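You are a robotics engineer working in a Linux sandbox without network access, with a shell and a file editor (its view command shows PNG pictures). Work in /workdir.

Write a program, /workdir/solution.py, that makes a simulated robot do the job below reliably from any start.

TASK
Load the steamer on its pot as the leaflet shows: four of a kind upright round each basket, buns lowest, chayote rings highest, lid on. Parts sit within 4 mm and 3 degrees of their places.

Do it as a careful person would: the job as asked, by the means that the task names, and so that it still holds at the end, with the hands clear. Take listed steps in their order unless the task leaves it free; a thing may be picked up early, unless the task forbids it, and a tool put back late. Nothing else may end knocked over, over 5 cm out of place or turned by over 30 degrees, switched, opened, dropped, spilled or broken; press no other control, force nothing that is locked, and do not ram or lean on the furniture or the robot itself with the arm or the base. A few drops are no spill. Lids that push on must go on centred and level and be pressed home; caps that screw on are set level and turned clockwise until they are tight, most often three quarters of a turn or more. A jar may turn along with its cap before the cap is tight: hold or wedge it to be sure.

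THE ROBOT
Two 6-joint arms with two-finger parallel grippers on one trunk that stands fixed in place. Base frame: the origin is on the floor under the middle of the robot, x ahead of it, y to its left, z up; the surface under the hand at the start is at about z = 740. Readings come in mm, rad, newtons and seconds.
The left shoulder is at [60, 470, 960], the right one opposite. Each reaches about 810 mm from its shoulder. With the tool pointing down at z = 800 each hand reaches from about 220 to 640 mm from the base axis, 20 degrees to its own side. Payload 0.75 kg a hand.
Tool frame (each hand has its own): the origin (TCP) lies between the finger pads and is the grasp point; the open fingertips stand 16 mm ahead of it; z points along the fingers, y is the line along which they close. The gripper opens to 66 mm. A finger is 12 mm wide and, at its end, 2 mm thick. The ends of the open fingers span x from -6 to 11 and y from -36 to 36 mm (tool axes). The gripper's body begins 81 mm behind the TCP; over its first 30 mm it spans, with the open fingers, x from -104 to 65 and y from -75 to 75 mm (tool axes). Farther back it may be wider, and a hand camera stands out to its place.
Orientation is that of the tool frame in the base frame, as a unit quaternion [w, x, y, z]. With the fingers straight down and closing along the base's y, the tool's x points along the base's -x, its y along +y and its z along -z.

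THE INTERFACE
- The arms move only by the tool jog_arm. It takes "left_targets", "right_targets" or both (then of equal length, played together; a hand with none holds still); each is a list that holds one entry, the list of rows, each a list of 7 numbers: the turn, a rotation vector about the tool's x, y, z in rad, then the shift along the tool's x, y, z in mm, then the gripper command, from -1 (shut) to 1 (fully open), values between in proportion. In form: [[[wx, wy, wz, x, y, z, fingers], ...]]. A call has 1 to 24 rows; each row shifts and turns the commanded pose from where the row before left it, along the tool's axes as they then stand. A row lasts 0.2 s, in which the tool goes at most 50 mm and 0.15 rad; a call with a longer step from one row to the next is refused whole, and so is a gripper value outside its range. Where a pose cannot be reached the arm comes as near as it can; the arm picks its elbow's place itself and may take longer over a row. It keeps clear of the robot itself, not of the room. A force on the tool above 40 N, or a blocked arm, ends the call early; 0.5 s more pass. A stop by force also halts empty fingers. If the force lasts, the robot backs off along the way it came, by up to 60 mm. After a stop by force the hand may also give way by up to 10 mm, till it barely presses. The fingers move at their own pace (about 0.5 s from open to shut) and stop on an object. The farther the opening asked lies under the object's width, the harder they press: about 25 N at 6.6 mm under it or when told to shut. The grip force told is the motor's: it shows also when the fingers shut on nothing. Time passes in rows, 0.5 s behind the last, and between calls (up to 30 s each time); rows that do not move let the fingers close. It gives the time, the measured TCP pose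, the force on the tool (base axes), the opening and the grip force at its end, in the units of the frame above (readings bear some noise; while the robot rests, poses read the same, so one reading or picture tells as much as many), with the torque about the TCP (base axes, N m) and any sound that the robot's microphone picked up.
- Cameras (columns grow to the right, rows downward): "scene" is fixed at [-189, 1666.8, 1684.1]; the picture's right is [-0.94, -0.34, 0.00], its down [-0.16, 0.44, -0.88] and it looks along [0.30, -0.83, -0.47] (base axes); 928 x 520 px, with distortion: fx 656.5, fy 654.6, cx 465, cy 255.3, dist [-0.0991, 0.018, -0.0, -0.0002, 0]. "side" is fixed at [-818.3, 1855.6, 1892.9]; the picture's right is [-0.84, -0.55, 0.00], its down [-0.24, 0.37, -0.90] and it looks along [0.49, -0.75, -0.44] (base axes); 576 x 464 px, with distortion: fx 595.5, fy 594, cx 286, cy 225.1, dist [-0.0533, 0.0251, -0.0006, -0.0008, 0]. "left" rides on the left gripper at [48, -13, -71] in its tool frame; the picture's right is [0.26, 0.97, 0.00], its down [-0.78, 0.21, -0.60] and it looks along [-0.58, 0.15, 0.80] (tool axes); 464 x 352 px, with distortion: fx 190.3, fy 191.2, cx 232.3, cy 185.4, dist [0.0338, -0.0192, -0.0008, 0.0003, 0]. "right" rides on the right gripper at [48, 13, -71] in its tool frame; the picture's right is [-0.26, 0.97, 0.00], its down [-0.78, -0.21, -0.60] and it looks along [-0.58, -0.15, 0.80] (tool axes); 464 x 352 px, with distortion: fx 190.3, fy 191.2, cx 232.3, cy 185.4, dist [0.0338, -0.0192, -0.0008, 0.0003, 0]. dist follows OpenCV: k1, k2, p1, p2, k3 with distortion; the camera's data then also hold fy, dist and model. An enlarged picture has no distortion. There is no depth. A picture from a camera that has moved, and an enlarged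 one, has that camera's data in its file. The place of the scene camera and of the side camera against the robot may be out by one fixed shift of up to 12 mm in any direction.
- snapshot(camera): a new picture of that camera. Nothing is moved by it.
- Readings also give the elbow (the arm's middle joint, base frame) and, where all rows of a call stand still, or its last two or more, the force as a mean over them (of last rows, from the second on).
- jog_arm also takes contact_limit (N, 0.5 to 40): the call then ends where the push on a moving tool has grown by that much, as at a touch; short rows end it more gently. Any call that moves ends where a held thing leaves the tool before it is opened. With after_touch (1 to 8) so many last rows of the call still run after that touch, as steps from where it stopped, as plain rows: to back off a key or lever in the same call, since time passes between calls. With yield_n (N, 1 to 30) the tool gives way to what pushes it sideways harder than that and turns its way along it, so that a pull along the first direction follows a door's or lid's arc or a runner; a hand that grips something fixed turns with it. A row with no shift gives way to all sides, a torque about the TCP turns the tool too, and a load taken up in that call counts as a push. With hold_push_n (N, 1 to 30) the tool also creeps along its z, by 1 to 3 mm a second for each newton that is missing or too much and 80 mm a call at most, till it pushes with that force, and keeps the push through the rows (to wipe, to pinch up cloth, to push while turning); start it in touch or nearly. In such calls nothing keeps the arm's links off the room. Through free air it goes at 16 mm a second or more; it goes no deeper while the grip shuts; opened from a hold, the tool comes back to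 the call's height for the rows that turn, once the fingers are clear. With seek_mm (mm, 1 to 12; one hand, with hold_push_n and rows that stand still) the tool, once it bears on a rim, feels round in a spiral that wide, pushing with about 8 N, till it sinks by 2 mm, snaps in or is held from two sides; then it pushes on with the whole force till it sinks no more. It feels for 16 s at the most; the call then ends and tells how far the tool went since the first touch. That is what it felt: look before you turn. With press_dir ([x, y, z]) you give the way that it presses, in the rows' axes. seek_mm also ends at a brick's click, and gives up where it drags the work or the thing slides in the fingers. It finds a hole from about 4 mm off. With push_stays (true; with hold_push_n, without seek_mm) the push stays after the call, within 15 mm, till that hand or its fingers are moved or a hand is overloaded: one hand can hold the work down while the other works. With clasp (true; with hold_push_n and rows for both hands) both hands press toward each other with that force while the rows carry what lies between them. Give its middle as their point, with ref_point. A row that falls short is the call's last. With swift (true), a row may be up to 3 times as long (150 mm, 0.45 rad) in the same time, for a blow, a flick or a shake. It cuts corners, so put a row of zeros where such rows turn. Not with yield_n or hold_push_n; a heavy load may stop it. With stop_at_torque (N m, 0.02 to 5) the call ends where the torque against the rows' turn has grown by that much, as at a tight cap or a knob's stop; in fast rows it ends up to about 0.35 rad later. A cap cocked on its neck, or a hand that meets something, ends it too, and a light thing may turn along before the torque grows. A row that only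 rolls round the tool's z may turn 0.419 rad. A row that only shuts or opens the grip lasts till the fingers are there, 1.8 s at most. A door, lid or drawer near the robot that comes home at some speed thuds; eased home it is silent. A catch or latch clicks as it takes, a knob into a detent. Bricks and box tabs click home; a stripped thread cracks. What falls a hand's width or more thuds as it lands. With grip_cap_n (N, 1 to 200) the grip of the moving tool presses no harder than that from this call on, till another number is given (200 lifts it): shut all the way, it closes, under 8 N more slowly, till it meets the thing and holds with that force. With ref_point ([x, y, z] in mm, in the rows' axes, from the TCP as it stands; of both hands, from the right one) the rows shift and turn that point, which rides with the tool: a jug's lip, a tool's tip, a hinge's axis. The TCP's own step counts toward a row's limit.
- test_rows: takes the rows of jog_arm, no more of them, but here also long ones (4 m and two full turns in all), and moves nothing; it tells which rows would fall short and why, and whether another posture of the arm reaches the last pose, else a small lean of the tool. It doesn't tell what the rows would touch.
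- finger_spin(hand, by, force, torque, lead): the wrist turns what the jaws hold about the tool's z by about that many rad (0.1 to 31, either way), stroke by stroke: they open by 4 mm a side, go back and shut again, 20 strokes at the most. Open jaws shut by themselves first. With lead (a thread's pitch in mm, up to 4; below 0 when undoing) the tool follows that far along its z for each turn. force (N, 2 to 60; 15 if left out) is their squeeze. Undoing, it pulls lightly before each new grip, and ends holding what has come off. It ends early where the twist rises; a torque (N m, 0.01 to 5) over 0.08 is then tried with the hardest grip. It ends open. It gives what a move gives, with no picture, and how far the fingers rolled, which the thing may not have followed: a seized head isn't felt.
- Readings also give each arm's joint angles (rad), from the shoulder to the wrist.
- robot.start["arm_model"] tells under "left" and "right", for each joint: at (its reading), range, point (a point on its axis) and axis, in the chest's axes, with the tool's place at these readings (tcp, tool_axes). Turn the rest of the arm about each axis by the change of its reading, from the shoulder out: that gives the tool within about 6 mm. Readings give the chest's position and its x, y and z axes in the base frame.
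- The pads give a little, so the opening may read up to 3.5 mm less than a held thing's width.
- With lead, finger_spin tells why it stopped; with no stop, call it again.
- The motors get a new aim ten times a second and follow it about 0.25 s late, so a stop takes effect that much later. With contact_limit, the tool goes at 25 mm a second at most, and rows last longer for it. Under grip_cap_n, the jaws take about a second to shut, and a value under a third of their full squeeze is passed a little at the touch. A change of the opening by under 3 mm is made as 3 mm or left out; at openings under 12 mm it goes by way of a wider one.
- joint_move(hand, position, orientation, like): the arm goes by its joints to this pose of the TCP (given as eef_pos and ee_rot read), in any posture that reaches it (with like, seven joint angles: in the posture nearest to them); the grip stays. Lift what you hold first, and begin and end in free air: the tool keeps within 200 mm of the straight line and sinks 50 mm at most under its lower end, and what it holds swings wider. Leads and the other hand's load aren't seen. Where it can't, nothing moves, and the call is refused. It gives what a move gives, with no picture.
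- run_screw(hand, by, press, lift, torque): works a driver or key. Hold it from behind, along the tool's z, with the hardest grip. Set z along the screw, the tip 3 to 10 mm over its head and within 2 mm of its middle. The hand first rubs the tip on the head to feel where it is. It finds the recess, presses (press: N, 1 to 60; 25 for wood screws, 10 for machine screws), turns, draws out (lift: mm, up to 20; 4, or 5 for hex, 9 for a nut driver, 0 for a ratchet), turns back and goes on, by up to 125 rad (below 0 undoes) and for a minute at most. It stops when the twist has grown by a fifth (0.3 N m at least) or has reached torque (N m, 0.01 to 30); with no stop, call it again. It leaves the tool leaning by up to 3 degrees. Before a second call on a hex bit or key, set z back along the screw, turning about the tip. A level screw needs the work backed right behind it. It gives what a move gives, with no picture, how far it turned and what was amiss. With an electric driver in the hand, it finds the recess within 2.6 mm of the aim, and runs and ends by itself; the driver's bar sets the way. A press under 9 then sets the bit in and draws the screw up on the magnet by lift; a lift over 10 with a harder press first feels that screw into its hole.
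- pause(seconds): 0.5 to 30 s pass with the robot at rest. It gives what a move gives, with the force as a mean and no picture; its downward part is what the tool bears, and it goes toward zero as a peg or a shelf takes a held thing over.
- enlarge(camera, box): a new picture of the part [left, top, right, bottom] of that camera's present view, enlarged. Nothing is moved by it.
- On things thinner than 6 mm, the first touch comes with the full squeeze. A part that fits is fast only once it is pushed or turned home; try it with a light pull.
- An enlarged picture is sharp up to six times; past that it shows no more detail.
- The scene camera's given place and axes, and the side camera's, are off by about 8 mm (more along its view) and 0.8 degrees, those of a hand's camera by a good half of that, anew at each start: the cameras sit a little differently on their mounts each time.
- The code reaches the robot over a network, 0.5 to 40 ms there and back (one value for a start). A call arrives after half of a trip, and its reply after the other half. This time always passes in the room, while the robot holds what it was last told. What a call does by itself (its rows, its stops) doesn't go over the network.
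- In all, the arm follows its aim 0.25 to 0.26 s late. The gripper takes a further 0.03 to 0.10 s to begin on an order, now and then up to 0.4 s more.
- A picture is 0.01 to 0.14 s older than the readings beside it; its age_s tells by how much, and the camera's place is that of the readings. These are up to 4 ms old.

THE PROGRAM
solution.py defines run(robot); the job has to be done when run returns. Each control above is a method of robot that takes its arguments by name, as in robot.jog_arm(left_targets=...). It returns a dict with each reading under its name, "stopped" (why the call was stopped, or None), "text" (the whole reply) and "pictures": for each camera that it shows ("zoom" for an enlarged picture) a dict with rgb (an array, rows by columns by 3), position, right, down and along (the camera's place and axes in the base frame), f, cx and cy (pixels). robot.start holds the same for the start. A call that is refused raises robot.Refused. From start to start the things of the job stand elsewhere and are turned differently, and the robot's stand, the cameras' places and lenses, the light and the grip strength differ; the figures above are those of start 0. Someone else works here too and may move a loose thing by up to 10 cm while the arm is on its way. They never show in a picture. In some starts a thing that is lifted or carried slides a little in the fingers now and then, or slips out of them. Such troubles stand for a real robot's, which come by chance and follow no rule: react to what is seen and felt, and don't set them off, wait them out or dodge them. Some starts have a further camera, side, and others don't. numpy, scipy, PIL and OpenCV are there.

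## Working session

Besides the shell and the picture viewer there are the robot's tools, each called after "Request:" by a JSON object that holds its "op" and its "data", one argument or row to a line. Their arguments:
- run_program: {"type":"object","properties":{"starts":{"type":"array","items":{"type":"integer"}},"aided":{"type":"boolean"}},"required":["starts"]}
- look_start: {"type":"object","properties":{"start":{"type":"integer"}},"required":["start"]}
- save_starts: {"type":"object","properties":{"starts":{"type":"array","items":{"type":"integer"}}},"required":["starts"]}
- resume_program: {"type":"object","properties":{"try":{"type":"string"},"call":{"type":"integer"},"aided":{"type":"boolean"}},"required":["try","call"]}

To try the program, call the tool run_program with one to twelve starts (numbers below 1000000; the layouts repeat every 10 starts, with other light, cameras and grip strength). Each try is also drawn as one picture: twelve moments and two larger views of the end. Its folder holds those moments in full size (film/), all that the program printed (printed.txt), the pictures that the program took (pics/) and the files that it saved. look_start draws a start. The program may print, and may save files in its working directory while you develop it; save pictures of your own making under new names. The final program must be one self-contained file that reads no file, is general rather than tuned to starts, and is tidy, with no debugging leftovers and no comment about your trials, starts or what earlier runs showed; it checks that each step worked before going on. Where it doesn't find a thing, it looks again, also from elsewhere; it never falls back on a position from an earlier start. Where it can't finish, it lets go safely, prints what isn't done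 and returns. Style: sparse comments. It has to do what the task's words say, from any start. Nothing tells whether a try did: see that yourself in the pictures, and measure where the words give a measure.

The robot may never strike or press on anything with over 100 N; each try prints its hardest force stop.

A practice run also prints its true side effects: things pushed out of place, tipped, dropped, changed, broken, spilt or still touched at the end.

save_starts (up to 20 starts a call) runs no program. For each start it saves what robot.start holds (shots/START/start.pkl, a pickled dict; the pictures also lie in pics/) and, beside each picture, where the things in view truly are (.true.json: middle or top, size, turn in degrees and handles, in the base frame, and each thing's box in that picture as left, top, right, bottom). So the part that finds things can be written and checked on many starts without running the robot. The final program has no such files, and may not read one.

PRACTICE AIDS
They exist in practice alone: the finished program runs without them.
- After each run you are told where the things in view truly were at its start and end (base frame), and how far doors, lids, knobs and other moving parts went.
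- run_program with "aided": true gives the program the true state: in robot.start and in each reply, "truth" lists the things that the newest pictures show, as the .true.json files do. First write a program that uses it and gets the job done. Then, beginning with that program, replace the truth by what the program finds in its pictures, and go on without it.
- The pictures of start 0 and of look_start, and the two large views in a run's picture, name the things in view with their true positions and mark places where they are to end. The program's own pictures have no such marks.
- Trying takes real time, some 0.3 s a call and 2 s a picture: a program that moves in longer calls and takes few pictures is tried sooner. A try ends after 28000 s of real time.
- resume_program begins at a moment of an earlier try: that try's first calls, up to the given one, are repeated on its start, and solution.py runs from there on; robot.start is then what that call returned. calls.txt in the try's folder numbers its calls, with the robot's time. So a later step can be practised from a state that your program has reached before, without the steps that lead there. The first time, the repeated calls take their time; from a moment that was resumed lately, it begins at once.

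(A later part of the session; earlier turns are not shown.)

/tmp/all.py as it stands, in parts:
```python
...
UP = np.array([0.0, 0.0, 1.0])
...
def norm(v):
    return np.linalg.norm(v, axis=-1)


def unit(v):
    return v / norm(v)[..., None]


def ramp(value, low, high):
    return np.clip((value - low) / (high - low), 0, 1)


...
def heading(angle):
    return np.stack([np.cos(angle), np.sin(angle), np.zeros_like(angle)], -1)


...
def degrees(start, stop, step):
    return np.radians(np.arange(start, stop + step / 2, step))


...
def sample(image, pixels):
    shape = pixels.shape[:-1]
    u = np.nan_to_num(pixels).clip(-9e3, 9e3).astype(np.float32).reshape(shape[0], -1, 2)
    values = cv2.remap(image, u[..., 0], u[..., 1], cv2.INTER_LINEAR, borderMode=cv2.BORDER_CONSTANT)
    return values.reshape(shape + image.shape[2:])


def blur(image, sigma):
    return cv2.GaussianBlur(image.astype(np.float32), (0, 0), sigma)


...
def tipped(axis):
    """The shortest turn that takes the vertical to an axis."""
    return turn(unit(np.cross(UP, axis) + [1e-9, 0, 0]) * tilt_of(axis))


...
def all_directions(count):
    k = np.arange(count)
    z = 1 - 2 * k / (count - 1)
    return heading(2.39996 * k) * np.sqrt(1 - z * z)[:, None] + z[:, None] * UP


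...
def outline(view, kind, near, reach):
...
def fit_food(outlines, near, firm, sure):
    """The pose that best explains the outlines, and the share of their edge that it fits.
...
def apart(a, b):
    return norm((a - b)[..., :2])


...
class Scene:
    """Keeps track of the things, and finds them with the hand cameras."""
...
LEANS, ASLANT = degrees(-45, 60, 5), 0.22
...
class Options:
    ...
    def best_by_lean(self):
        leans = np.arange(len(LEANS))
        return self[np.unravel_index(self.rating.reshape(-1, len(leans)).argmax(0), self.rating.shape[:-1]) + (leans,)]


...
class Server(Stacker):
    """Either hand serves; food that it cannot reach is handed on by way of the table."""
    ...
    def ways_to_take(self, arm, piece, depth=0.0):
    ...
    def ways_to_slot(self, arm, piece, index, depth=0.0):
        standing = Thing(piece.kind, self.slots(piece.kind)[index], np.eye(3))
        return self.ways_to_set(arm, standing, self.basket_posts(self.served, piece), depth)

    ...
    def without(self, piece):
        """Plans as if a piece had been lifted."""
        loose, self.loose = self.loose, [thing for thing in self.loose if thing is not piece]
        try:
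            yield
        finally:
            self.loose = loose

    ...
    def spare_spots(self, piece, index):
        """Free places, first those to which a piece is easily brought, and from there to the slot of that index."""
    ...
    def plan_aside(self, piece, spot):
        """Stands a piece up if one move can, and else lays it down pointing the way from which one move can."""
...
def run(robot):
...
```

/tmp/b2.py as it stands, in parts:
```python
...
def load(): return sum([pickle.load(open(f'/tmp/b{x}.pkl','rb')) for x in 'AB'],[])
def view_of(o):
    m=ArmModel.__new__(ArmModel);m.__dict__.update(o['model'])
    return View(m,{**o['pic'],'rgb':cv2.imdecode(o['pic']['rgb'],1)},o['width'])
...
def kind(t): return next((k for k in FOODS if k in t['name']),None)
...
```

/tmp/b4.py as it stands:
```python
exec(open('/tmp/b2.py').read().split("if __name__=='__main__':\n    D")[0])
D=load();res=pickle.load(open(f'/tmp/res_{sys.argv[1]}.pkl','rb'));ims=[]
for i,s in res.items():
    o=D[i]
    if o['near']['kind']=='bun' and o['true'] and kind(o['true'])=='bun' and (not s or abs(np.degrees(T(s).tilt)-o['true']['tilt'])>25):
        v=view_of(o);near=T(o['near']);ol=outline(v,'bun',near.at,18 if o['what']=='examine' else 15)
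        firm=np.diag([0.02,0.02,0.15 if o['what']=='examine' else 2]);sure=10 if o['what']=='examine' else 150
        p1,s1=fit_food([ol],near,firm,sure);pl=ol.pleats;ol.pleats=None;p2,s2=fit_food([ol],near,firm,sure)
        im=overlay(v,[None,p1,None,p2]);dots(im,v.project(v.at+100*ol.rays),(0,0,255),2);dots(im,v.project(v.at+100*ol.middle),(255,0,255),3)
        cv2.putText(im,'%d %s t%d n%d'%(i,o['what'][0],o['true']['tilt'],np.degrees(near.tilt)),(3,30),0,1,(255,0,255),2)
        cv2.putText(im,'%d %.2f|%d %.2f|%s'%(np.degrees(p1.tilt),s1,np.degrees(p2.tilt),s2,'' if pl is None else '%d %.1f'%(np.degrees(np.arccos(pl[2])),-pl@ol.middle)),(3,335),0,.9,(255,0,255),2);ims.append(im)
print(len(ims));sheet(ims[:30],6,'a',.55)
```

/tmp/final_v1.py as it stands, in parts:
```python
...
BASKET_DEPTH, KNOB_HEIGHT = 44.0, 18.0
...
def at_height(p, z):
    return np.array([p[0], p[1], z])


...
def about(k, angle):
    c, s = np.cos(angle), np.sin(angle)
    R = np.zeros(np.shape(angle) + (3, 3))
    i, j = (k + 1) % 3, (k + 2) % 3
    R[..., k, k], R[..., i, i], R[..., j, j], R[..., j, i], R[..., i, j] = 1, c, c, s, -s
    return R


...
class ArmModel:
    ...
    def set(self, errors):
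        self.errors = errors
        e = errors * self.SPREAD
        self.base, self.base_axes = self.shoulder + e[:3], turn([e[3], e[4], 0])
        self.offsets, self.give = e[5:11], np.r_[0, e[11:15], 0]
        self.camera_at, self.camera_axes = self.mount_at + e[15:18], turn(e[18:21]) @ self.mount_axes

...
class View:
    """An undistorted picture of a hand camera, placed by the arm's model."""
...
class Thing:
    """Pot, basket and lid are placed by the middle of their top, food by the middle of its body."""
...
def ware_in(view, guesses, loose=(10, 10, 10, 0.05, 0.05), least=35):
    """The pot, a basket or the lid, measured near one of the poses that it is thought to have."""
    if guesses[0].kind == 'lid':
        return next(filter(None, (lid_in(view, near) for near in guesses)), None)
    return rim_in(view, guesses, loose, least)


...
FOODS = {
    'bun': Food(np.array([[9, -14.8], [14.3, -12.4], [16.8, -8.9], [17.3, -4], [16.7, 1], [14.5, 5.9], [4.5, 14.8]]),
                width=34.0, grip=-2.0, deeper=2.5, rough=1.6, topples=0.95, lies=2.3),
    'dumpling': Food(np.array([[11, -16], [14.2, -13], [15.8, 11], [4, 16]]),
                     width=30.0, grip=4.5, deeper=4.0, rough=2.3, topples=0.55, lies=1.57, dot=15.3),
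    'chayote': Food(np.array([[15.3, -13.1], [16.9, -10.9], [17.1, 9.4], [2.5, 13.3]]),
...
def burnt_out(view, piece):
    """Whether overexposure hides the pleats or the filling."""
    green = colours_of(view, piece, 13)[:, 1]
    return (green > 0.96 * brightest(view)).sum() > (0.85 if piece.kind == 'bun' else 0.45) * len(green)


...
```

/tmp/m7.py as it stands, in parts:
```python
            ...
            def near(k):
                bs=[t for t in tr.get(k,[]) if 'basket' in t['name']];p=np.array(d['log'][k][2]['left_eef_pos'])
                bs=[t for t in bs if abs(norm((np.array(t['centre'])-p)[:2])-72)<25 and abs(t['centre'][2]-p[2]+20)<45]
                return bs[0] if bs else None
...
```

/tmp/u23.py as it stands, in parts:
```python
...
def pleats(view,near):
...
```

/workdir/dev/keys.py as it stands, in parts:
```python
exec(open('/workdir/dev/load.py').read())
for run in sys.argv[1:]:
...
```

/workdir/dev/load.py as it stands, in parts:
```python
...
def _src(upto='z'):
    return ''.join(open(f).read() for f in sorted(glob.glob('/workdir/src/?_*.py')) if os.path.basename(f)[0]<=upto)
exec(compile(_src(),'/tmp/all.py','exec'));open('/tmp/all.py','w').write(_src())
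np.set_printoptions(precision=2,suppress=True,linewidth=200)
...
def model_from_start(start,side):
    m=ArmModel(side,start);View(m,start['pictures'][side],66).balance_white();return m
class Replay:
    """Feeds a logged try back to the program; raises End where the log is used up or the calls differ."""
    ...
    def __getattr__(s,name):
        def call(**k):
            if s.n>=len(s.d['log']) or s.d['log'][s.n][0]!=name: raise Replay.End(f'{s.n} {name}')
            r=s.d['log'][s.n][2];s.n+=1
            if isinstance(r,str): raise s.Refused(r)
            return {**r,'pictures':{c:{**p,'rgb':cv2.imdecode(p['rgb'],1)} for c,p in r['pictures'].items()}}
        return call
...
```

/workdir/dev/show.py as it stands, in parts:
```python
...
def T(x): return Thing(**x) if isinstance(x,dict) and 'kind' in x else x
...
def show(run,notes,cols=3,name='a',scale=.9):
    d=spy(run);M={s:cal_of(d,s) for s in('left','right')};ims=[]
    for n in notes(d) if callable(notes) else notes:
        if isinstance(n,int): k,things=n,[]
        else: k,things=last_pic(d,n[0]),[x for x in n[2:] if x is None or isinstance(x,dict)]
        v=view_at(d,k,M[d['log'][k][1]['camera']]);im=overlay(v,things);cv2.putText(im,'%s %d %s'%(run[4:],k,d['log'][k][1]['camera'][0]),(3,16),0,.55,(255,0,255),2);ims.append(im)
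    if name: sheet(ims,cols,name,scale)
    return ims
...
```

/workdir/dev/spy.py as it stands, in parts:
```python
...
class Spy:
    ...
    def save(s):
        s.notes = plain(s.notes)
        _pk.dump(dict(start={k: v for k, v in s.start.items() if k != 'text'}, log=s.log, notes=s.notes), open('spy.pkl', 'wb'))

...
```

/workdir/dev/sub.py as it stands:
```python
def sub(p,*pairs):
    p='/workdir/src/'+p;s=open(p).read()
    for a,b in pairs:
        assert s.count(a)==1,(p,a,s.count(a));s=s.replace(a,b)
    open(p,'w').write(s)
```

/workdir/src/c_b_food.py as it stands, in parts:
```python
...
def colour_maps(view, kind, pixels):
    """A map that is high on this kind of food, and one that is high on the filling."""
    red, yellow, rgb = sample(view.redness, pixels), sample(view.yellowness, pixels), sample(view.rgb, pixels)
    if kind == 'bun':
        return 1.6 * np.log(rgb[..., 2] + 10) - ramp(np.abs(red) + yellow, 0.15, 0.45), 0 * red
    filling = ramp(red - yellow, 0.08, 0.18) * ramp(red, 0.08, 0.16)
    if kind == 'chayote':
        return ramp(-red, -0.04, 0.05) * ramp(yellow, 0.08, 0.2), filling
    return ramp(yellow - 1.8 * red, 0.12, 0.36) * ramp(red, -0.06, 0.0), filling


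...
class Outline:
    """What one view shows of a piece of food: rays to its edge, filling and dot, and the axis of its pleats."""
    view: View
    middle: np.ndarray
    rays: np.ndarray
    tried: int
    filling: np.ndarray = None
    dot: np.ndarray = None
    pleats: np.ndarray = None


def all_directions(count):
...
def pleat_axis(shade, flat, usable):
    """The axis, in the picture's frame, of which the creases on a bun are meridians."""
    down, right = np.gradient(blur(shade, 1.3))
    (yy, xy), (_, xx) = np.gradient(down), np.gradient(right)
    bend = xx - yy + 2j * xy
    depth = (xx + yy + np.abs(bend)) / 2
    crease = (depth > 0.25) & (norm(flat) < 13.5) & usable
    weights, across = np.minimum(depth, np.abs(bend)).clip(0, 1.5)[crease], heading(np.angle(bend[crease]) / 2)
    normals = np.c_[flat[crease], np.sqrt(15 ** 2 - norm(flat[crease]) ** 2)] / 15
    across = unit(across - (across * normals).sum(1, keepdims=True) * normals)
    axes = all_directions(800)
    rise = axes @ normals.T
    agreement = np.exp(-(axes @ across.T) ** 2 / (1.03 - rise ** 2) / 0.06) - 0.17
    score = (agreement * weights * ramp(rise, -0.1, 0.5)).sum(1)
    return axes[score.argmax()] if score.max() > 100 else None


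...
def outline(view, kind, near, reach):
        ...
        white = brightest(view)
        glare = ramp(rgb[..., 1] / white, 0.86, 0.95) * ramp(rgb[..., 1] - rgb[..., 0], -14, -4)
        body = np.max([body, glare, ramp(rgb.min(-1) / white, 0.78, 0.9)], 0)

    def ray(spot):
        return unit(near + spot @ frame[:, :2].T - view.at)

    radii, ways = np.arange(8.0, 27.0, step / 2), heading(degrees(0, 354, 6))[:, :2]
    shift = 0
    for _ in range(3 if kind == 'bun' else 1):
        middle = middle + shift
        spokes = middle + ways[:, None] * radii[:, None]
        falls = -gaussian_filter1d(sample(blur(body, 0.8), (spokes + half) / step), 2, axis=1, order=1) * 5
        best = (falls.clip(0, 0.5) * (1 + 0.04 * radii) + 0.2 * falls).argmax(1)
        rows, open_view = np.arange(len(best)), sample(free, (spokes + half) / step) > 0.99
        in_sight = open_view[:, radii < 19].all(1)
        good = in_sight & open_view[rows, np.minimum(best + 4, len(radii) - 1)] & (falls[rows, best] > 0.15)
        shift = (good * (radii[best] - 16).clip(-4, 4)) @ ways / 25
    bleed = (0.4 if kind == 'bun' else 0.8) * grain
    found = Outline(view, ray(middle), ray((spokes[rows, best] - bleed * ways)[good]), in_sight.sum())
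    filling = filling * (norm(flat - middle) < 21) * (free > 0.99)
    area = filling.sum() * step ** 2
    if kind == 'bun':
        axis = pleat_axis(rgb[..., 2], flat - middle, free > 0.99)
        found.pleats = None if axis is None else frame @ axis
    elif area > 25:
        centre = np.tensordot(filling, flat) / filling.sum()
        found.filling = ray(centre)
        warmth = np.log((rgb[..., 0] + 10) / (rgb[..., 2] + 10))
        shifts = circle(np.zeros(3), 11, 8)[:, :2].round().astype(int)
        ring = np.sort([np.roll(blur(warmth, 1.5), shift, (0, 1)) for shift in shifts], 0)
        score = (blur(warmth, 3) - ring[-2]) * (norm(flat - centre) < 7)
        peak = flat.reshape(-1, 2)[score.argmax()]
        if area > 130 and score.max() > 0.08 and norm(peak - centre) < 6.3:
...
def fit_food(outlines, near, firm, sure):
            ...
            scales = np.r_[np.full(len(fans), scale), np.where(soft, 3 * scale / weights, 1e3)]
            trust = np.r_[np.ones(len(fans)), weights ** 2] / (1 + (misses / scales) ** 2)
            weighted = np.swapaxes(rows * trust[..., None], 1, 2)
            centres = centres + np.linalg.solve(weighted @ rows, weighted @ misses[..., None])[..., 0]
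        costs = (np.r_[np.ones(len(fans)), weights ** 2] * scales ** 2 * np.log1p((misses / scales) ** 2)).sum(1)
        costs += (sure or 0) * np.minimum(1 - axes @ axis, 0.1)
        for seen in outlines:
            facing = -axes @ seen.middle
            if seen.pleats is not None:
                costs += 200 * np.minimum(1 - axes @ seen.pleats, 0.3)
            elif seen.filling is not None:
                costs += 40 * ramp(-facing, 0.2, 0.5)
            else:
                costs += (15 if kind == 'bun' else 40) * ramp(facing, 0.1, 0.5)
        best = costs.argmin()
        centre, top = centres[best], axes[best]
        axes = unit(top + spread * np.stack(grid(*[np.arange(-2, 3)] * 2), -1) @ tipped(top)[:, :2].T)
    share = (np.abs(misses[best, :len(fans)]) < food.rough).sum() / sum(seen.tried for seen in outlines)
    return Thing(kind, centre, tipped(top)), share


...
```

View /workdir/v/a.png

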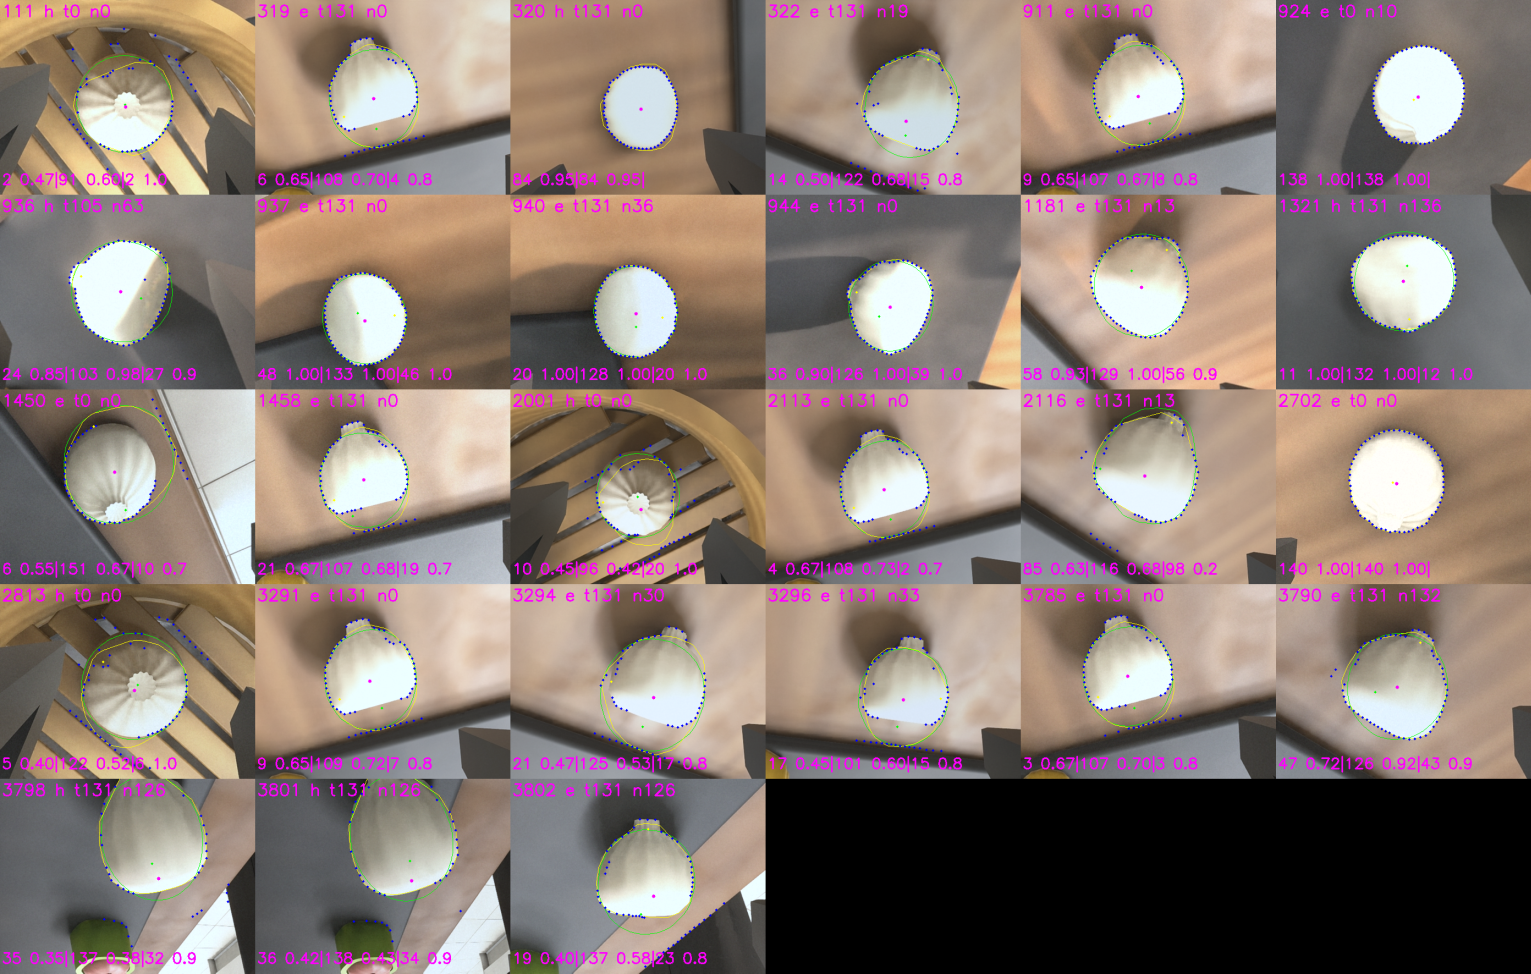

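```bash
cd /workdir; cat > /tmp/b5.py <<'EOF'
exec(open('/tmp/b2.py').read().split("if __name__=='__main__':\n    D")[0])
REC=[]
def pleat_axis(shade, flat, usable):
    down, right = np.gradient(blur(shade, 1.3))
    (yy, xy), (_, xx) = np.gradient(down), np.gradient(right)
    bend = xx - yy + 2j * xy
    depth = (xx + yy + np.abs(bend)) / 2
    crease = (depth > 0.25) & (norm(flat) < 13.5) & usable
    weights, across = np.minimum(depth, np.abs(bend)).clip(0, 1.5)[crease], heading(np.angle(bend[crease]) / 2)
    normals = np.c_[flat[crease], np.sqrt(15 ** 2 - norm(flat[crease]) ** 2)] / 15
    across = unit(across - (across * normals).sum(1, keepdims=True) * normals)
    axes = all_directions(800)
    rise = axes @ normals.T
    agreement = np.exp(-(axes @ across.T) ** 2 / (1.03 - rise ** 2) / 0.06) - 0.17
    votes=agreement * weights * ramp(rise, -0.1, 0.5)
    score = votes.sum(1);b=score.argmax()
    if not len(weights): REC.append((0,0,0));return axes[b]
    loc=normals@tipped(axes[b]);az=np.arctan2(loc[:,1],loc[:,0])
    far=np.abs(np.sin(az[None]-degrees(0,175,5)[:,None]))>0.35
    z=(votes[b].clip(0)*np.exp(2j*az)).sum()
    REC.append((score[b],(far@votes[b]).min(),score[b]-abs(z)))
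    return axes[b]
def one(i):
    o=D[i];v=view_of(o);near=T(o['near']);ol=outline(v,'bun',near.at,18 if o['what']=='examine' else 15)
    return (*REC[-1],np.degrees(np.arccos(ol.pleats[2])),o['true']['tilt'])
D=load();I=[i for i,o in enumerate(D) if o['near']['kind']=='bun' and o['true'] and kind(o['true'])=='bun']
with mp.Pool(2) as p: R=np.array(p.map(one,I,20))
np.save('/tmp/pl.npy',R)
ok=np.abs(R[:,3]-R[:,4])<25
for j,nm in enumerate(('score','rest','harm')):
    for th in (10,20,30,40,50,70,100,130,160): print(nm,th,'good kept',(ok&(R[:,j]>th)&(R[:,0]>100)).sum(),'bad kept',(~ok&(R[:,j]>th)&(R[:,0]>100)).sum(),'| alone',(ok&(R[:,j]>th)).sum(),(~ok&(R[:,j]>th)).sum())
EOF
export OMP_NUM_THREADS=1 OPENBLAS_NUM_THREADS=1; time python3 /tmp/b5.py
```

```text
score 10 good kept 1341 bad kept 21 | alone 1356 104
score 20 good kept 1341 bad kept 21 | alone 1354 75
score 30 good kept 1341 bad kept 21 | alone 1351 52
score 40 good kept 1341 bad kept 21 | alone 1351 41
score 50 good kept 1341 bad kept 21 | alone 1350 36
score 70 good kept 1341 bad kept 21 | alone 1348 29
score 100 good kept 1341 bad kept 21 | alone 1341 21
score 130 good kept 1333 bad kept 12 | alone 1333 12
score 160 good kept 1319 bad kept 5 | alone 1319 5
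rest 10 good kept 1340 bad kept 19 | alone 1350 55
rest 20 good kept 1339 bad kept 16 | alone 1345 25
rest 30 good kept 1337 bad kept 12 | alone 1341 19
rest 40 good kept 1328 bad kept 10 | alone 1328 14
rest 50 good kept 1312 bad kept 7 | alone 1312 8
rest 70 good kept 1266 bad kept 0 | alone 1266 0
rest 100 good kept 1202 bad kept 0 | alone 1202 0
rest 130 good kept 1116 bad kept 0 | alone 1116 0
rest 160 good kept 987 bad kept 0 | alone 987 0
harm 10 good kept 1340 bad kept 20 | alone 1348 66
harm 20 good kept 1338 bad kept 18 | alone 1344 41
harm 30 good kept 1333 bad kept 14 | alone 1337 26
harm 40 good kept 1330 bad kept 10 | alone 1332 17
harm 50 good kept 1323 bad kept 9 | alone 1325 16
harm 70 good kept 1286 bad kept 6 | alone 1286 7
harm 100 good kept 1229 bad kept 0 | alone 1229 0
harm 130 good kept 1176 bad kept 0 | alone 1176 0
harm 160 good kept 1104 bad kept 0 | alone 1104 0
real	0m39.307s
user	1m7.478s
sys	0m8.532s
```

```bash
cd /workdir; cat > /tmp/e8.py <<'EOF'
exec(open('dev/sub.py').read())
sub('c_b_food.py',
('''    """The axis, in the picture's frame, of which the creases on a bun are meridians."""''',
'''    """The axis, in the picture's frame, of which the creases on a bun are meridians, and how sure that is."""'''),
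('''    return axes[score.argmax()] if score.max() > 100 else None
''','''    return axes[score.argmax()], ramp(score.max(), 60, 260) ** 2
'''),
('''        axis = pleat_axis(rgb[..., 2], flat - middle, free > 0.99)
        found.pleats = None if axis is None else frame @ axis
''','''        axis, found.pleated = pleat_axis(rgb[..., 2], flat - middle, free > 0.99)
        found.pleats = frame @ axis
'''),
('''    pleats: np.ndarray = None
''','''    pleats: np.ndarray = None
    pleated: float = 0.0
'''),
('''            if seen.pleats is not None:
                costs += 200 * np.minimum(1 - axes @ seen.pleats, 0.3)
''','''            if kind == 'bun':
                costs += 200 * seen.pleated * np.minimum(1 - axes @ seen.pleats, 0.3)
                costs += 15 * (seen.pleated < 0.04) * ramp(facing, 0.1, 0.5)
'''),
('''(15 if kind == 'bun' else 40) * ramp(facing''','''40 * ramp(facing'''),
('''        best = (falls.clip(0, 0.5) * (1 + 0.04 * radii) + 0.2 * falls).argmax(1)
''','''        merit = falls.clip(0, 0.5) * (1 + 0.04 * radii) + 0.2 * falls
        best = (merit * (1 - 0.6 * sample(wooden, (spokes - 1.6 * ways[:, None] + half) / step))).argmax(1)
'''),
('''    shift = 0
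''','''    shift, wooden = 0, np.float32((kind == 'bun') * ramp(sample(view.redness, pixels), 0.07, 0.15))
'''))
EOF
python3 /tmp/e8.py; export OMP_NUM_THREADS=1 OPENBLAS_NUM_THREADS=1; time python3 /tmp/b2.py b bun; sed -i 's/ol.pleats=None/ol.pleated=0;pw=ol.pleated/; s/pl=ol.pleats;/pl=ol.pleats;pq=ol.pleated;/; s/-pl@ol.middle)/pq)/' /tmp/b4.py; python3 /tmp/b4.py b
```

```text
examine bun n 800 missed 3 tilt err>15: 5 >35: 3 | nothing there 82 accepted 5
hover bun n 668 missed 5 tilt err>15: 4 >35: 2 | nothing there 11 accepted 0
15
real	0m57.257s
user	1m44.733s
sys	0m7.144s
```

View /workdir/v/a.png

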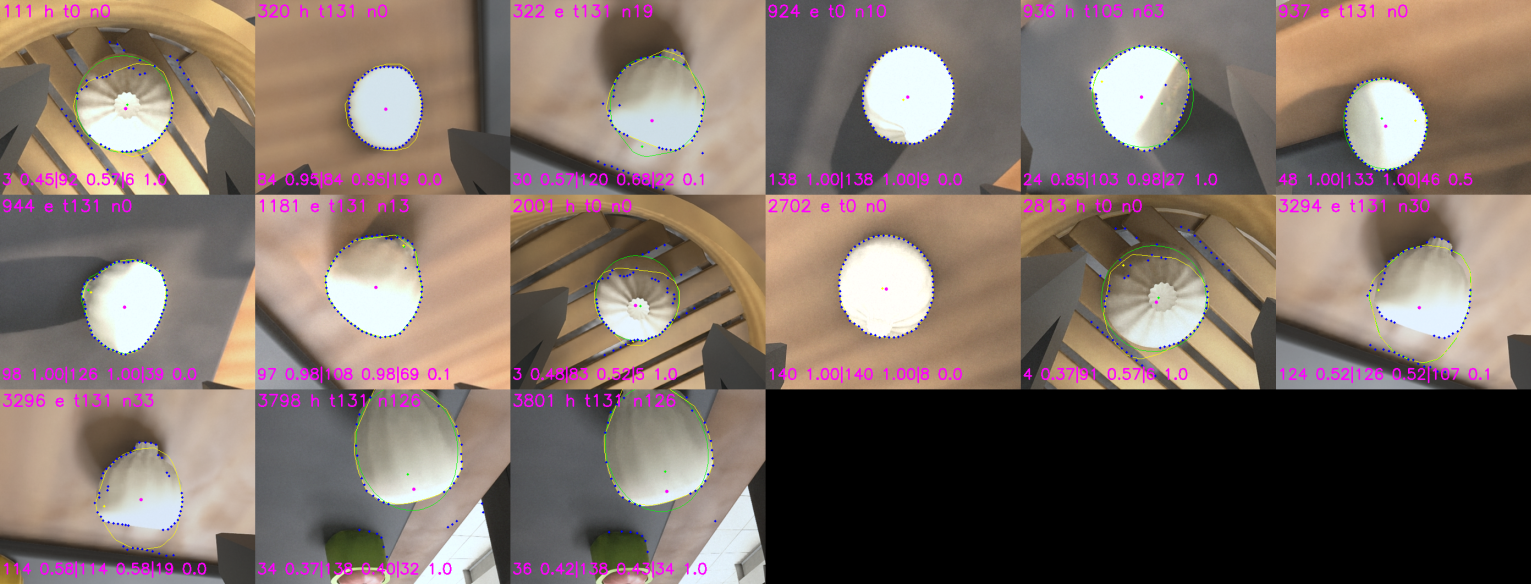

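```bash
cd /workdir; cat > /tmp/b6.py <<'EOF'
exec(open('/tmp/b2.py').read().split("if __name__=='__main__':\n    D")[0])
D=load();res=pickle.load(open('/tmp/res_old.pkl','rb'));res.update(pickle.load(open('/tmp/res_b.pkl','rb')))
for i,s in res.items():
    o=D[i]
    if o['what']=='hover' and not s:
        v=view_of(o);near=T(o['near']);ol=outline(v,near.kind,near.at,2)
        p,sh=fit_food([ol],near,np.diag([0.02,0.02,2.0]),150)
        print(i,o['run'],near.kind,o['true'] and o['true']['tilt'],'%.2f'%sh,p and (p.at-near.at).round(1),p and round(np.degrees(p.tilt)))
EOF
python3 /tmp/b6.py; grep -l served_cases /tmp/*.py dev/*.py; sed -n 1,40p $(grep -l served_cases /tmp/*.py dev/*.py | head -1) | cut -c1-220
```

```text
111 020_start3 bun 0 0.48 [-0.4  0.6  0. ] 3
505 021_start100 bun None 0.35 [-10.3  -2.3   0.1] 102
604 021_start101 dumpling None 0.00 None None
644 021_start102 bun None 0.20 [-3.2  1.8  0. ] 76
816 021_start105 bun None 0.00 None None
1035 021_start108 bun None 0.00 None None
1417 022_start116 bun None 0.23 [-1.4 -5.3  0. ] 98
1606 022_start120 bun None 0.00 None None
1846 023_start122 bun None 0.25 [2.8 2.5 0. ] 86
2001 023_start125 bun 0 0.47 [ 0.7 -1.1 -0.2] 3
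2634 024_start136 bun None 0.26 [ 0. -2.  0.] 104
2679 024_start137 bun None 0.00 None None
2813 024_start141 bun 0 0.38 [-0.2  0.1  0. ] 4
2838 024_start141 dumpling 0 0.00 None None
3193 026_start165 bun None 0.00 None None
3275 026_start166 chayote None 0.00 None None
3692 029_start175 bun None 0.28 [0.9 6.8 0. ] 99
3798 029_start177 bun 131 0.72 [ 1.  -0.7 -0. ] 134
3801 029_start177 bun 131 0.74 [ 1.6 -1.8 -0. ] 133
/tmp/z3.py
/tmp/z4.py
exec(open('/workdir/dev/show.py').read().split("if __name__")[0])
recs,starts=pickle.load(open('/workdir/dev/served.pkl','rb'))
def kind(t): return next((k for k,w in (('bun','bun'),('dumpling','dumpling'),('dumpling','siu'),('chayote','chayote')) if w in t['name']),None)
models={};cases=[]
for r in recs:
    key=(r['run'],r['side'])
    if key not in models: models[key]=model_from_start(starts[r['run']],r['side']);models[key].set(r['errors'])
    p=list(r['pic'].values())[0];v=View(models[key],{**p,'rgb':cv2.imdecode(p['rgb'],1)},r['width'])
    pot=next((t for t in r['truth'] if 'pot' in t['name']),None)
    bs=[t for t in r['truth'] if 'basket' in t['name'] and t['centre'][2]>820]
    if not bs: continue
    b=max(bs,key=lambda t:t['centre'][2]);bc=np.array(b['centre'])+[0,0,28]
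    ps=[T(x) for x in r['pieces']]
    if not ps: continue
    rim=ware_in(v,[Thing('basket',bc,about(2,np.radians(b['yaw'])))],(6,6,2,.003,.003),22)
    if not rim: continue
    off=rim.at-bc
    for t in r['truth']:
        c=np.array(t['centre'])
        if kind(t) and norm((c-bc)[:2])<62 and -40<c[2]-bc[2]<0:
            if r['what']=='left' and norm((c+off-ps[0].at)[:2])>15: continue
            k=kind(t);level=rim.at[2]-BASKET_DEPTH+FOODS[k].foot
            near=Thing(k,at_height(c+off+np.r_[np.random.default_rng(len(cases)).normal(0,1.2,2),0],level),np.eye(3))
            o=outline(v,k,near.at,12);o.view=type('V',(),{})();o.view=dict(at=v.at)
            cases.append(dict(run=r['run'],k=r['k'],what=r['what'],kind=k,true=c+off,tilt=t['tilt'],near=vars(near),outline=vars(o)))
pickle.dump(cases,open('/workdir/dev/served_cases.pkl','wb'));print(len(cases),{t['name'] for r in recs for t in r['truth']})
```

```bash
cd /workdir; cat > /tmp/b7.py <<'EOF'
exec(open('/workdir/dev/show.py').read().split("if __name__")[0])
import multiprocessing as mp
cv2.setNumThreads(1)
OLD={};exec(open('/tmp/final_v1.py').read(),OLD)
recs,starts=pickle.load(open('/workdir/dev/served.pkl','rb'))
def kind(t): return next((k for k in FOODS if k in t['name']),None)
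def one(i):
    r=recs[i];out=[]
    bs=[t for t in r['truth'] if 'basket' in t['name'] and t['centre'][2]>820]
    ps=[T(x) for x in r['pieces']]
    if not bs or not ps or ps[0].kind!='bun': return out
    m=model_from_start(starts[r['run']],r['side']);m.set(r['errors'])
    p=list(r['pic'].values())[0];v=View(m,{**p,'rgb':cv2.imdecode(p['rgb'],1)},r['width'])
    b=max(bs,key=lambda t:t['centre'][2]);bc=np.array(b['centre'])+[0,0,28]
    rim=ware_in(v,[Thing('basket',bc,about(2,np.radians(b['yaw'])))],(6,6,2,.003,.003),22)
    if not rim: return out
    off=rim.at-bc
    for t in r['truth']:
        c=np.array(t['centre'])
        if kind(t)=='bun' and norm((c-bc)[:2])<62 and -40<c[2]-bc[2]<0 and t['tilt']<10:
            if r['what']=='left' and norm((c+off-ps[0].at)[:2])>15: continue
            level=rim.at[2]-BASKET_DEPTH+FOODS['bun'].foot
            near=Thing('bun',at_height(c+off+np.r_[np.random.default_rng(i).normal(0,1.2,2),0],level),np.eye(3))
            sure=90*(1+1.5*burnt_out(v,near));row=[r['what']=='left']
            for f in (OLD['food_in'],food_in):
                s=f([v],near,12,np.diag([0.02,0.02,2.0]),sure,0.55,0.75)
                row+=[np.nan,np.nan] if not s else [norm((s.at-c-off)[:2]),s.tilt]
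            out.append(row)
    return out
with mp.Pool(2) as p: R=np.array(sum(p.map(one,range(len(recs)),10),[]))
for w in (1,0):
    A=R[R[:,0]==w]
    for j,nm in ((1,'old'),(3,'new')): print('left' if w else 'check',nm,len(A),'missed',np.isnan(A[:,j]).sum(),'tilted',(A[:,j+1]>.22).sum(),np.nanpercentile(A[A[:,j+1]<.22,j],[50,90,99,100]))
EOF
export OMP_NUM_THREADS=1 OPENBLAS_NUM_THREADS=1; time python3 /tmp/b7.py
```

```text
left old 172 missed 3 tilted 0 [0.74 1.43 1.96 1.99]
left new 172 missed 1 tilted 0 [0.8  1.47 1.96 2.08]
check old 185 missed 0 tilted 0 [0.73 1.35 1.65 1.76]
check new 185 missed 0 tilted 0 [0.8  1.49 1.8  2.03]
real	0m37.811s
user	1m7.215s
sys	0m6.022s
```

```bash
cd /workdir; export OMP_NUM_THREADS=1 OPENBLAS_NUM_THREADS=1; sed -i 's/spokes - 1.6 \* ways/spokes - 3 * ways/' src/c_b_food.py; python3 /tmp/b7.py;  python3 /tmp/b2.py c bun
```

```text
left old 172 missed 3 tilted 0 [0.74 1.43 1.96 1.99]
left new 172 missed 2 tilted 0 [0.79 1.37 1.92 2.04]
check old 185 missed 0 tilted 0 [0.73 1.35 1.65 1.76]
check new 185 missed 0 tilted 0 [0.77 1.45 1.8  1.98]
examine bun n 800 missed 3 tilt err>15: 5 >35: 3 | nothing there 82 accepted 4
hover bun n 668 missed 2 tilt err>15: 4 >35: 2 | nothing there 11 accepted 0
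```

```bash
cd /workdir; sed -n 1,46p src/g_ware.py; cat > /tmp/h1.py <<'EOF'
import glob,os,sys
src=open('/workdir/dev/load.py').read().replace("'/workdir/src/?_*.py'","'/tmp/src_v2/?_*.py'").replace("open('/tmp/all.py','w').write(_src())","")
exec(src)
import multiprocessing as mp
cv2.setNumThreads(1)
Scene.log=lambda self,*a:None
K=[0]
def free_spots(self, piece):
    points = self.ground
    cost = np.max([apart(points, arm.shoulder) for arm in self.arms], 0)
    cost += 6 * (55 - self.room).clip(0) + 4 * (160 - apart(points, self.stack[0].at)).clip(0)
    cost += K[0]*(self.front+120-points[:,0]).clip(0)
    for thing in self.loose + self.stack[:1]:
        if thing is not piece:
            gap = apart(points, thing.at) - 60 * (thing.kind not in FOODS)
            cost += np.where(gap < 52, np.inf, 12 * (75 - gap).clip(0))
    cost[(points[:, 0] < 225) | (self.room < 24) | (apart(points, piece.at) < 36 * (piece.tilt < ASLANT))] = np.inf
    while cost.min(initial=np.inf) < 1300+K[0]*80:
        spot = points[cost.argmin()]
        cost[apart(points, spot) < 36] = np.inf
        yield spot
Server.free_spots=free_spots
old=Server.set_aside;ROWS=[]
def hook(self,piece,index=None):
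    if index is not None and piece.tilt<ASLANT:
        row=[];st=self.chance.bit_generator.state
        for k in (0,2,5):
            K[0]=k;spot=next(self.spare_spots(piece,index))
            standing=Thing(piece.kind,spot+FOODS[piece.kind].foot*UP,np.eye(3))
            with self.without(piece):
                onward=max(np.minimum(self.ways_to_take(arm,standing).best_by_lean().rating,self.ways_to_slot(arm,piece,index).rating).max() for arm in self.arms)
            row+=[spot[0]-self.front,spot[1],spot[2],onward,self.plan_aside(piece,spot).rating]
        ROWS.append(row);K[0]=0;self.chance.bit_generator.state=st
    return old(self,piece,index)
Server.set_aside=hook
def one(name):
    ROWS.clear();r=Replay(name)
    try: run(r)
    except Replay.End as e: print('END',name,e)
    return name,np.array(ROWS)
with mp.Pool(2) as p:
    for name,R in p.imap(one,['029_start%d'%s for s in (170,171,172,183,174,175,176,177,178,179)]):
        if len(R): print(name,len(R),*['| edge %3.0f (%3.0f) y %4.0f mat %.1f on %.1f/%.1f plan %.1f'%(np.mean(R[:,j]),R[:,j].min(),R[:,j+1].mean(),(R[:,j+2]>745).mean(),R[:,j+3].mean(),R[:,j+3].min(),R[:,j+4].min()) for j in (0,5,10)],flush=True)
EOF
export OMP_NUM_THREADS=1 OPENBLAS_NUM_THREADS=1; time python3 /tmp/h1.py 2>&1 | grep -v "loaded\|slipped"
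```

```text
# ---------------------------------------------------------------- taking and leaving

def ease(arm, p, R, width, posts, own, rise, ground=TABLE):
    """Rates poses by the room round the hand and by how well the arm reaches them; own is what it grips."""
    q = arm.model.joints(p, R)
    good = arm.reaches(p, R, -0.06) & arm.reaches(p + rise * UP, R, -0.07) & (p[..., 0] > 195)
    rating = np.full(good.shape, -99.0)
    if good.any():
        p, R, q = p[good], R[good], q[good]
        near = [post for post in posts if apart(p, post.top).min() < post.radius + 220 and post.top[2] > MAT]
        fingers, housing = gripper_points(width)
        room = np.min([clearance(carried(p, R, fingers), near, ground - 2),
                       clearance(carried(p, R, housing), near + own, MAT) - 5,
                       clearance(arm.forearm(q), posts + own) - 30], 0)
        strain = 8 * (0.65 + ELBOW_STRAIGHT - q[:, 2]).clip(0) + 25 * (0.03 - joint_margin(q)).clip(0)
        lean = np.arccos(-R[:, 2, 2].clip(-1, 1))
        rating[good] = np.interp(room, [-20, 0.5, 5, 20], [-80, 0.5, 5.25, 6]) - strain - 1.2 * lean
    return rating


def joint_rating(taking, setting):
    return np.minimum(taking, setting) + 0.2 * (taking + setting)


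def wall_grips(radius):
    around, flip, lean = grid(degrees(0, 350, 10), (-1, 1), degrees(-30, 40, 10))
    R = tool_axes(around + flip * np.pi / 2, lean)
    return Grip(radius * heading(around) - 27 * UP - R @ FINGERTIP, R)


def knob_grips():
    yaw, lean = grid(degrees(0, 350, 10), degrees(-20, 50, 5))
    R = tool_axes(yaw, lean)
    return Grip((KNOB_HEIGHT - 4) * UP - R @ (PAD - [0, 0, 3]), R)


class Handler(Survey):

    def lose(self, thing, why):
        for things in (self.loose, self.served):
            if thing in things:
                things.remove(thing)
        raise Trouble(f'a {thing.kind} {why}')

multiprocessing.pool.RemoteTraceback: 
"""
Traceback (most recent call last):
  File "/tmp/h1.py", line 38, in one
    try: run(r)
         ~~~^^^
  File "/tmp/all.py", line 2473, in run
    for kind in FOODS:
            ^^^^^^^^^^
  File "/tmp/all.py", line 2406, in insist
    if self.setbacks > 2:
          ^^^^^^^^^^^^^^^
  File "/tmp/all.py", line 2392, in attempt
    elif thing.kind not in FOODS:
        ^^^^^^^^^^^^^^^^
  File "/tmp/all.py", line 1676, in survey
    cv2.fillConvexPoly(mat, cv2.convexHull(np.int32(pieces)), 1)
    ^^^^^^^^^^^^^^^^^
  File "/tmp/all.py", line 1429, in park
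  File "/tmp/all.py", line 1315, in travel
    gone = np.r_[0, np.cumsum(norm(np.diff(poses[0], axis=0)))]
    ^^^^^^^^^^^^^^^^^^^^^^
  File "/tmp/all.py", line 1219, in glide
    costs = np.max([norm(np.diff(p, axis=0)) / 42, turns / 0.125, np.abs(np.diff(q, axis=0)).max(1) / 0.16], 0)
        ^^^^^^^^^^^^^^^^^^^^^^^^^^^^^^^^^^^^^^^^^^^^^^^^^^^^^^^^^^^^^^^^^^^^^^^^^^^^
  File "/tmp/all.py", line 1206, in follow
    self.reset_aim()
    ~~~~~~~~~~~~~~^^
  File "/tmp/all.py", line 1192, in jog
    break
    
KeyError: 'text'
"""

The above exception was the direct cause of the following exception:

Traceback (most recent call last):
  File "/tmp/h1.py", line 42, in <module>
    for name,R in p.imap(one,['029_start%d'%s for s in (170,171,172,183,174,175,176,177,178,179)]):
                  ~~~~~~^^^^^^^^^^^^^^^^^^^^^^^^^^^^^^^^^^^^^^^^^^^^^^^^^^^^^^^^^^^^^^^^^^^^^^^^^^
KeyError: 'text'
real	0m0.730s
user	0m0.677s
sys	0m0.152s
```

```bash
cd /workdir; sed -i "s/return {\*\*r,'pictures':/return {'text':'',**r,'pictures':/" dev/load.py; export OMP_NUM_THREADS=1 OPENBLAS_NUM_THREADS=1; time python3 /tmp/h1.py 2>&1 | grep -v "loaded\|slipped" | tail -20; grep -n "self.seek" -B12 -A8 src/g_ware.py | sed -n 1,40p
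```

```text
029_start170 10 | edge  54 ( 54) y   -2 mat 0.0 on 5.1/4.2 plan 7.2 | edge 110 (110) y  -18 mat 0.0 on 5.1/4.2 plan 7.2 | edge 118 (118) y  -18 mat 0.0 on 5.1/4.2 plan 7.2
029_start171 10 | edge  58 ( 58) y    0 mat 0.0 on 3.3/0.6 plan 7.5 | edge 102 (102) y   -2 mat 0.0 on 3.3/0.6 plan 7.5 | edge 118 (118) y  -44 mat 0.0 on 3.3/0.6 plan 7.5
029_start172 9 | edge  54 ( 54) y   -1 mat 0.0 on 4.4/2.7 plan 7.0 | edge 102 (102) y   -5 mat 0.0 on 4.4/2.7 plan 7.0 | edge 118 (118) y   -5 mat 0.0 on 4.3/2.7 plan 7.0
029_start183 9 | edge  58 ( 58) y   41 mat 0.0 on 2.9/-0.5 plan 6.2 | edge  99 ( 74) y   -2 mat 0.3 on 2.7/-0.5 plan 6.2 | edge 116 ( 74) y  -42 mat 0.7 on 2.4/-0.5 plan 6.2
029_start174 6 | edge  58 ( 58) y   33 mat 0.0 on 5.2/4.7 plan 7.3 | edge 122 (122) y   33 mat 0.0 on 5.2/4.7 plan 7.3 | edge 122 (122) y   33 mat 0.0 on 5.2/4.7 plan 7.3
029_start175 10 | edge  58 ( 58) y    1 mat 0.0 on 2.6/0.1 plan 7.0 | edge  62 ( 62) y    1 mat 0.0 on 2.6/0.1 plan 7.0 | edge 119 ( 82) y  -23 mat 0.0 on 2.3/0.1 plan 2.7
029_start176 1 | edge  58 ( 58) y   -0 mat 0.0 on 0.9/0.9 plan 7.5 | edge  78 ( 78) y   -0 mat 0.0 on 0.9/0.9 plan 7.5 | edge  94 ( 94) y   -0 mat 0.0 on 0.9/0.9 plan 7.5
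029_start177 1 | edge 158 (158) y    3 mat 0.0 on 5.1/5.1 plan 6.1 | edge 158 (158) y    3 mat 0.0 on 5.1/5.1 plan 6.1 | edge 158 (158) y    3 mat 0.0 on 5.1/5.1 plan 6.1
029_start178 9 | edge  58 ( 58) y  -51 mat 0.0 on 3.4/0.5 plan 7.3 | edge 112 ( 62) y -107 mat 0.0 on 2.4/-0.6 plan 7.3 | edge 115 ( 62) y -100 mat 0.0 on 2.2/-0.6 plan 7.3
Stopped because no chayote was found. Not done: set four chayotes round it; put on the lid.
Stopped because a bun has been moved. Not done: set four buns round it; put on the basket for the dumplings; set four dumplings round it; put on the basket for the chayotes; set four chayotes round it; put on the lid.
128-        return [Thing(thing.kind, place, about(2, thing.yaw))] if apart(thing.at, place) < 30 else []
129-
130-    def examine_ware(self, arm, thing):
131-        eyes = []
132-        for _ in range(2):
133-            self.aim_at(arm, thing.at, 200, 1.3, eyes)
134-            view = arm.look_closely(surroundings(thing))
135-            eyes.append(view.at)
136-            seen = ware_in(view, [thing] + self.seated(thing))
137-            if seen:
138-                thing.at, thing.axes = seen.at, seen.axes
139-                return
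140:            self.seek(thing, lambda: self.notice_ware(arm.look(), thing.at, 200))
141-        self.lose(thing, 'is not where it was')
142-
143-    def plan_stacking(self, arm, thing, opening):
144-        """The grip, and the thing's axes as it comes down with one edge dipped."""
145-        grips, place = knob_grips() if thing.kind == 'lid' else wall_grips(72.2), self.place_for(thing.kind)
146-        dipped = unit((-grips.p - grips.R @ (FINGERTIP + [9, 0, 0])) * [1, 1, 0])
147-        yaws = self.stack[0].yaw + degrees(0, 270, 90 if thing.kind == 'lid' else 180)
148-        options = about(2, yaws)[:, None] @ turn(DIP * np.cross(UP, dipped))
real	8m38.330s
user	16m43.509s
sys	0m5.430s
```

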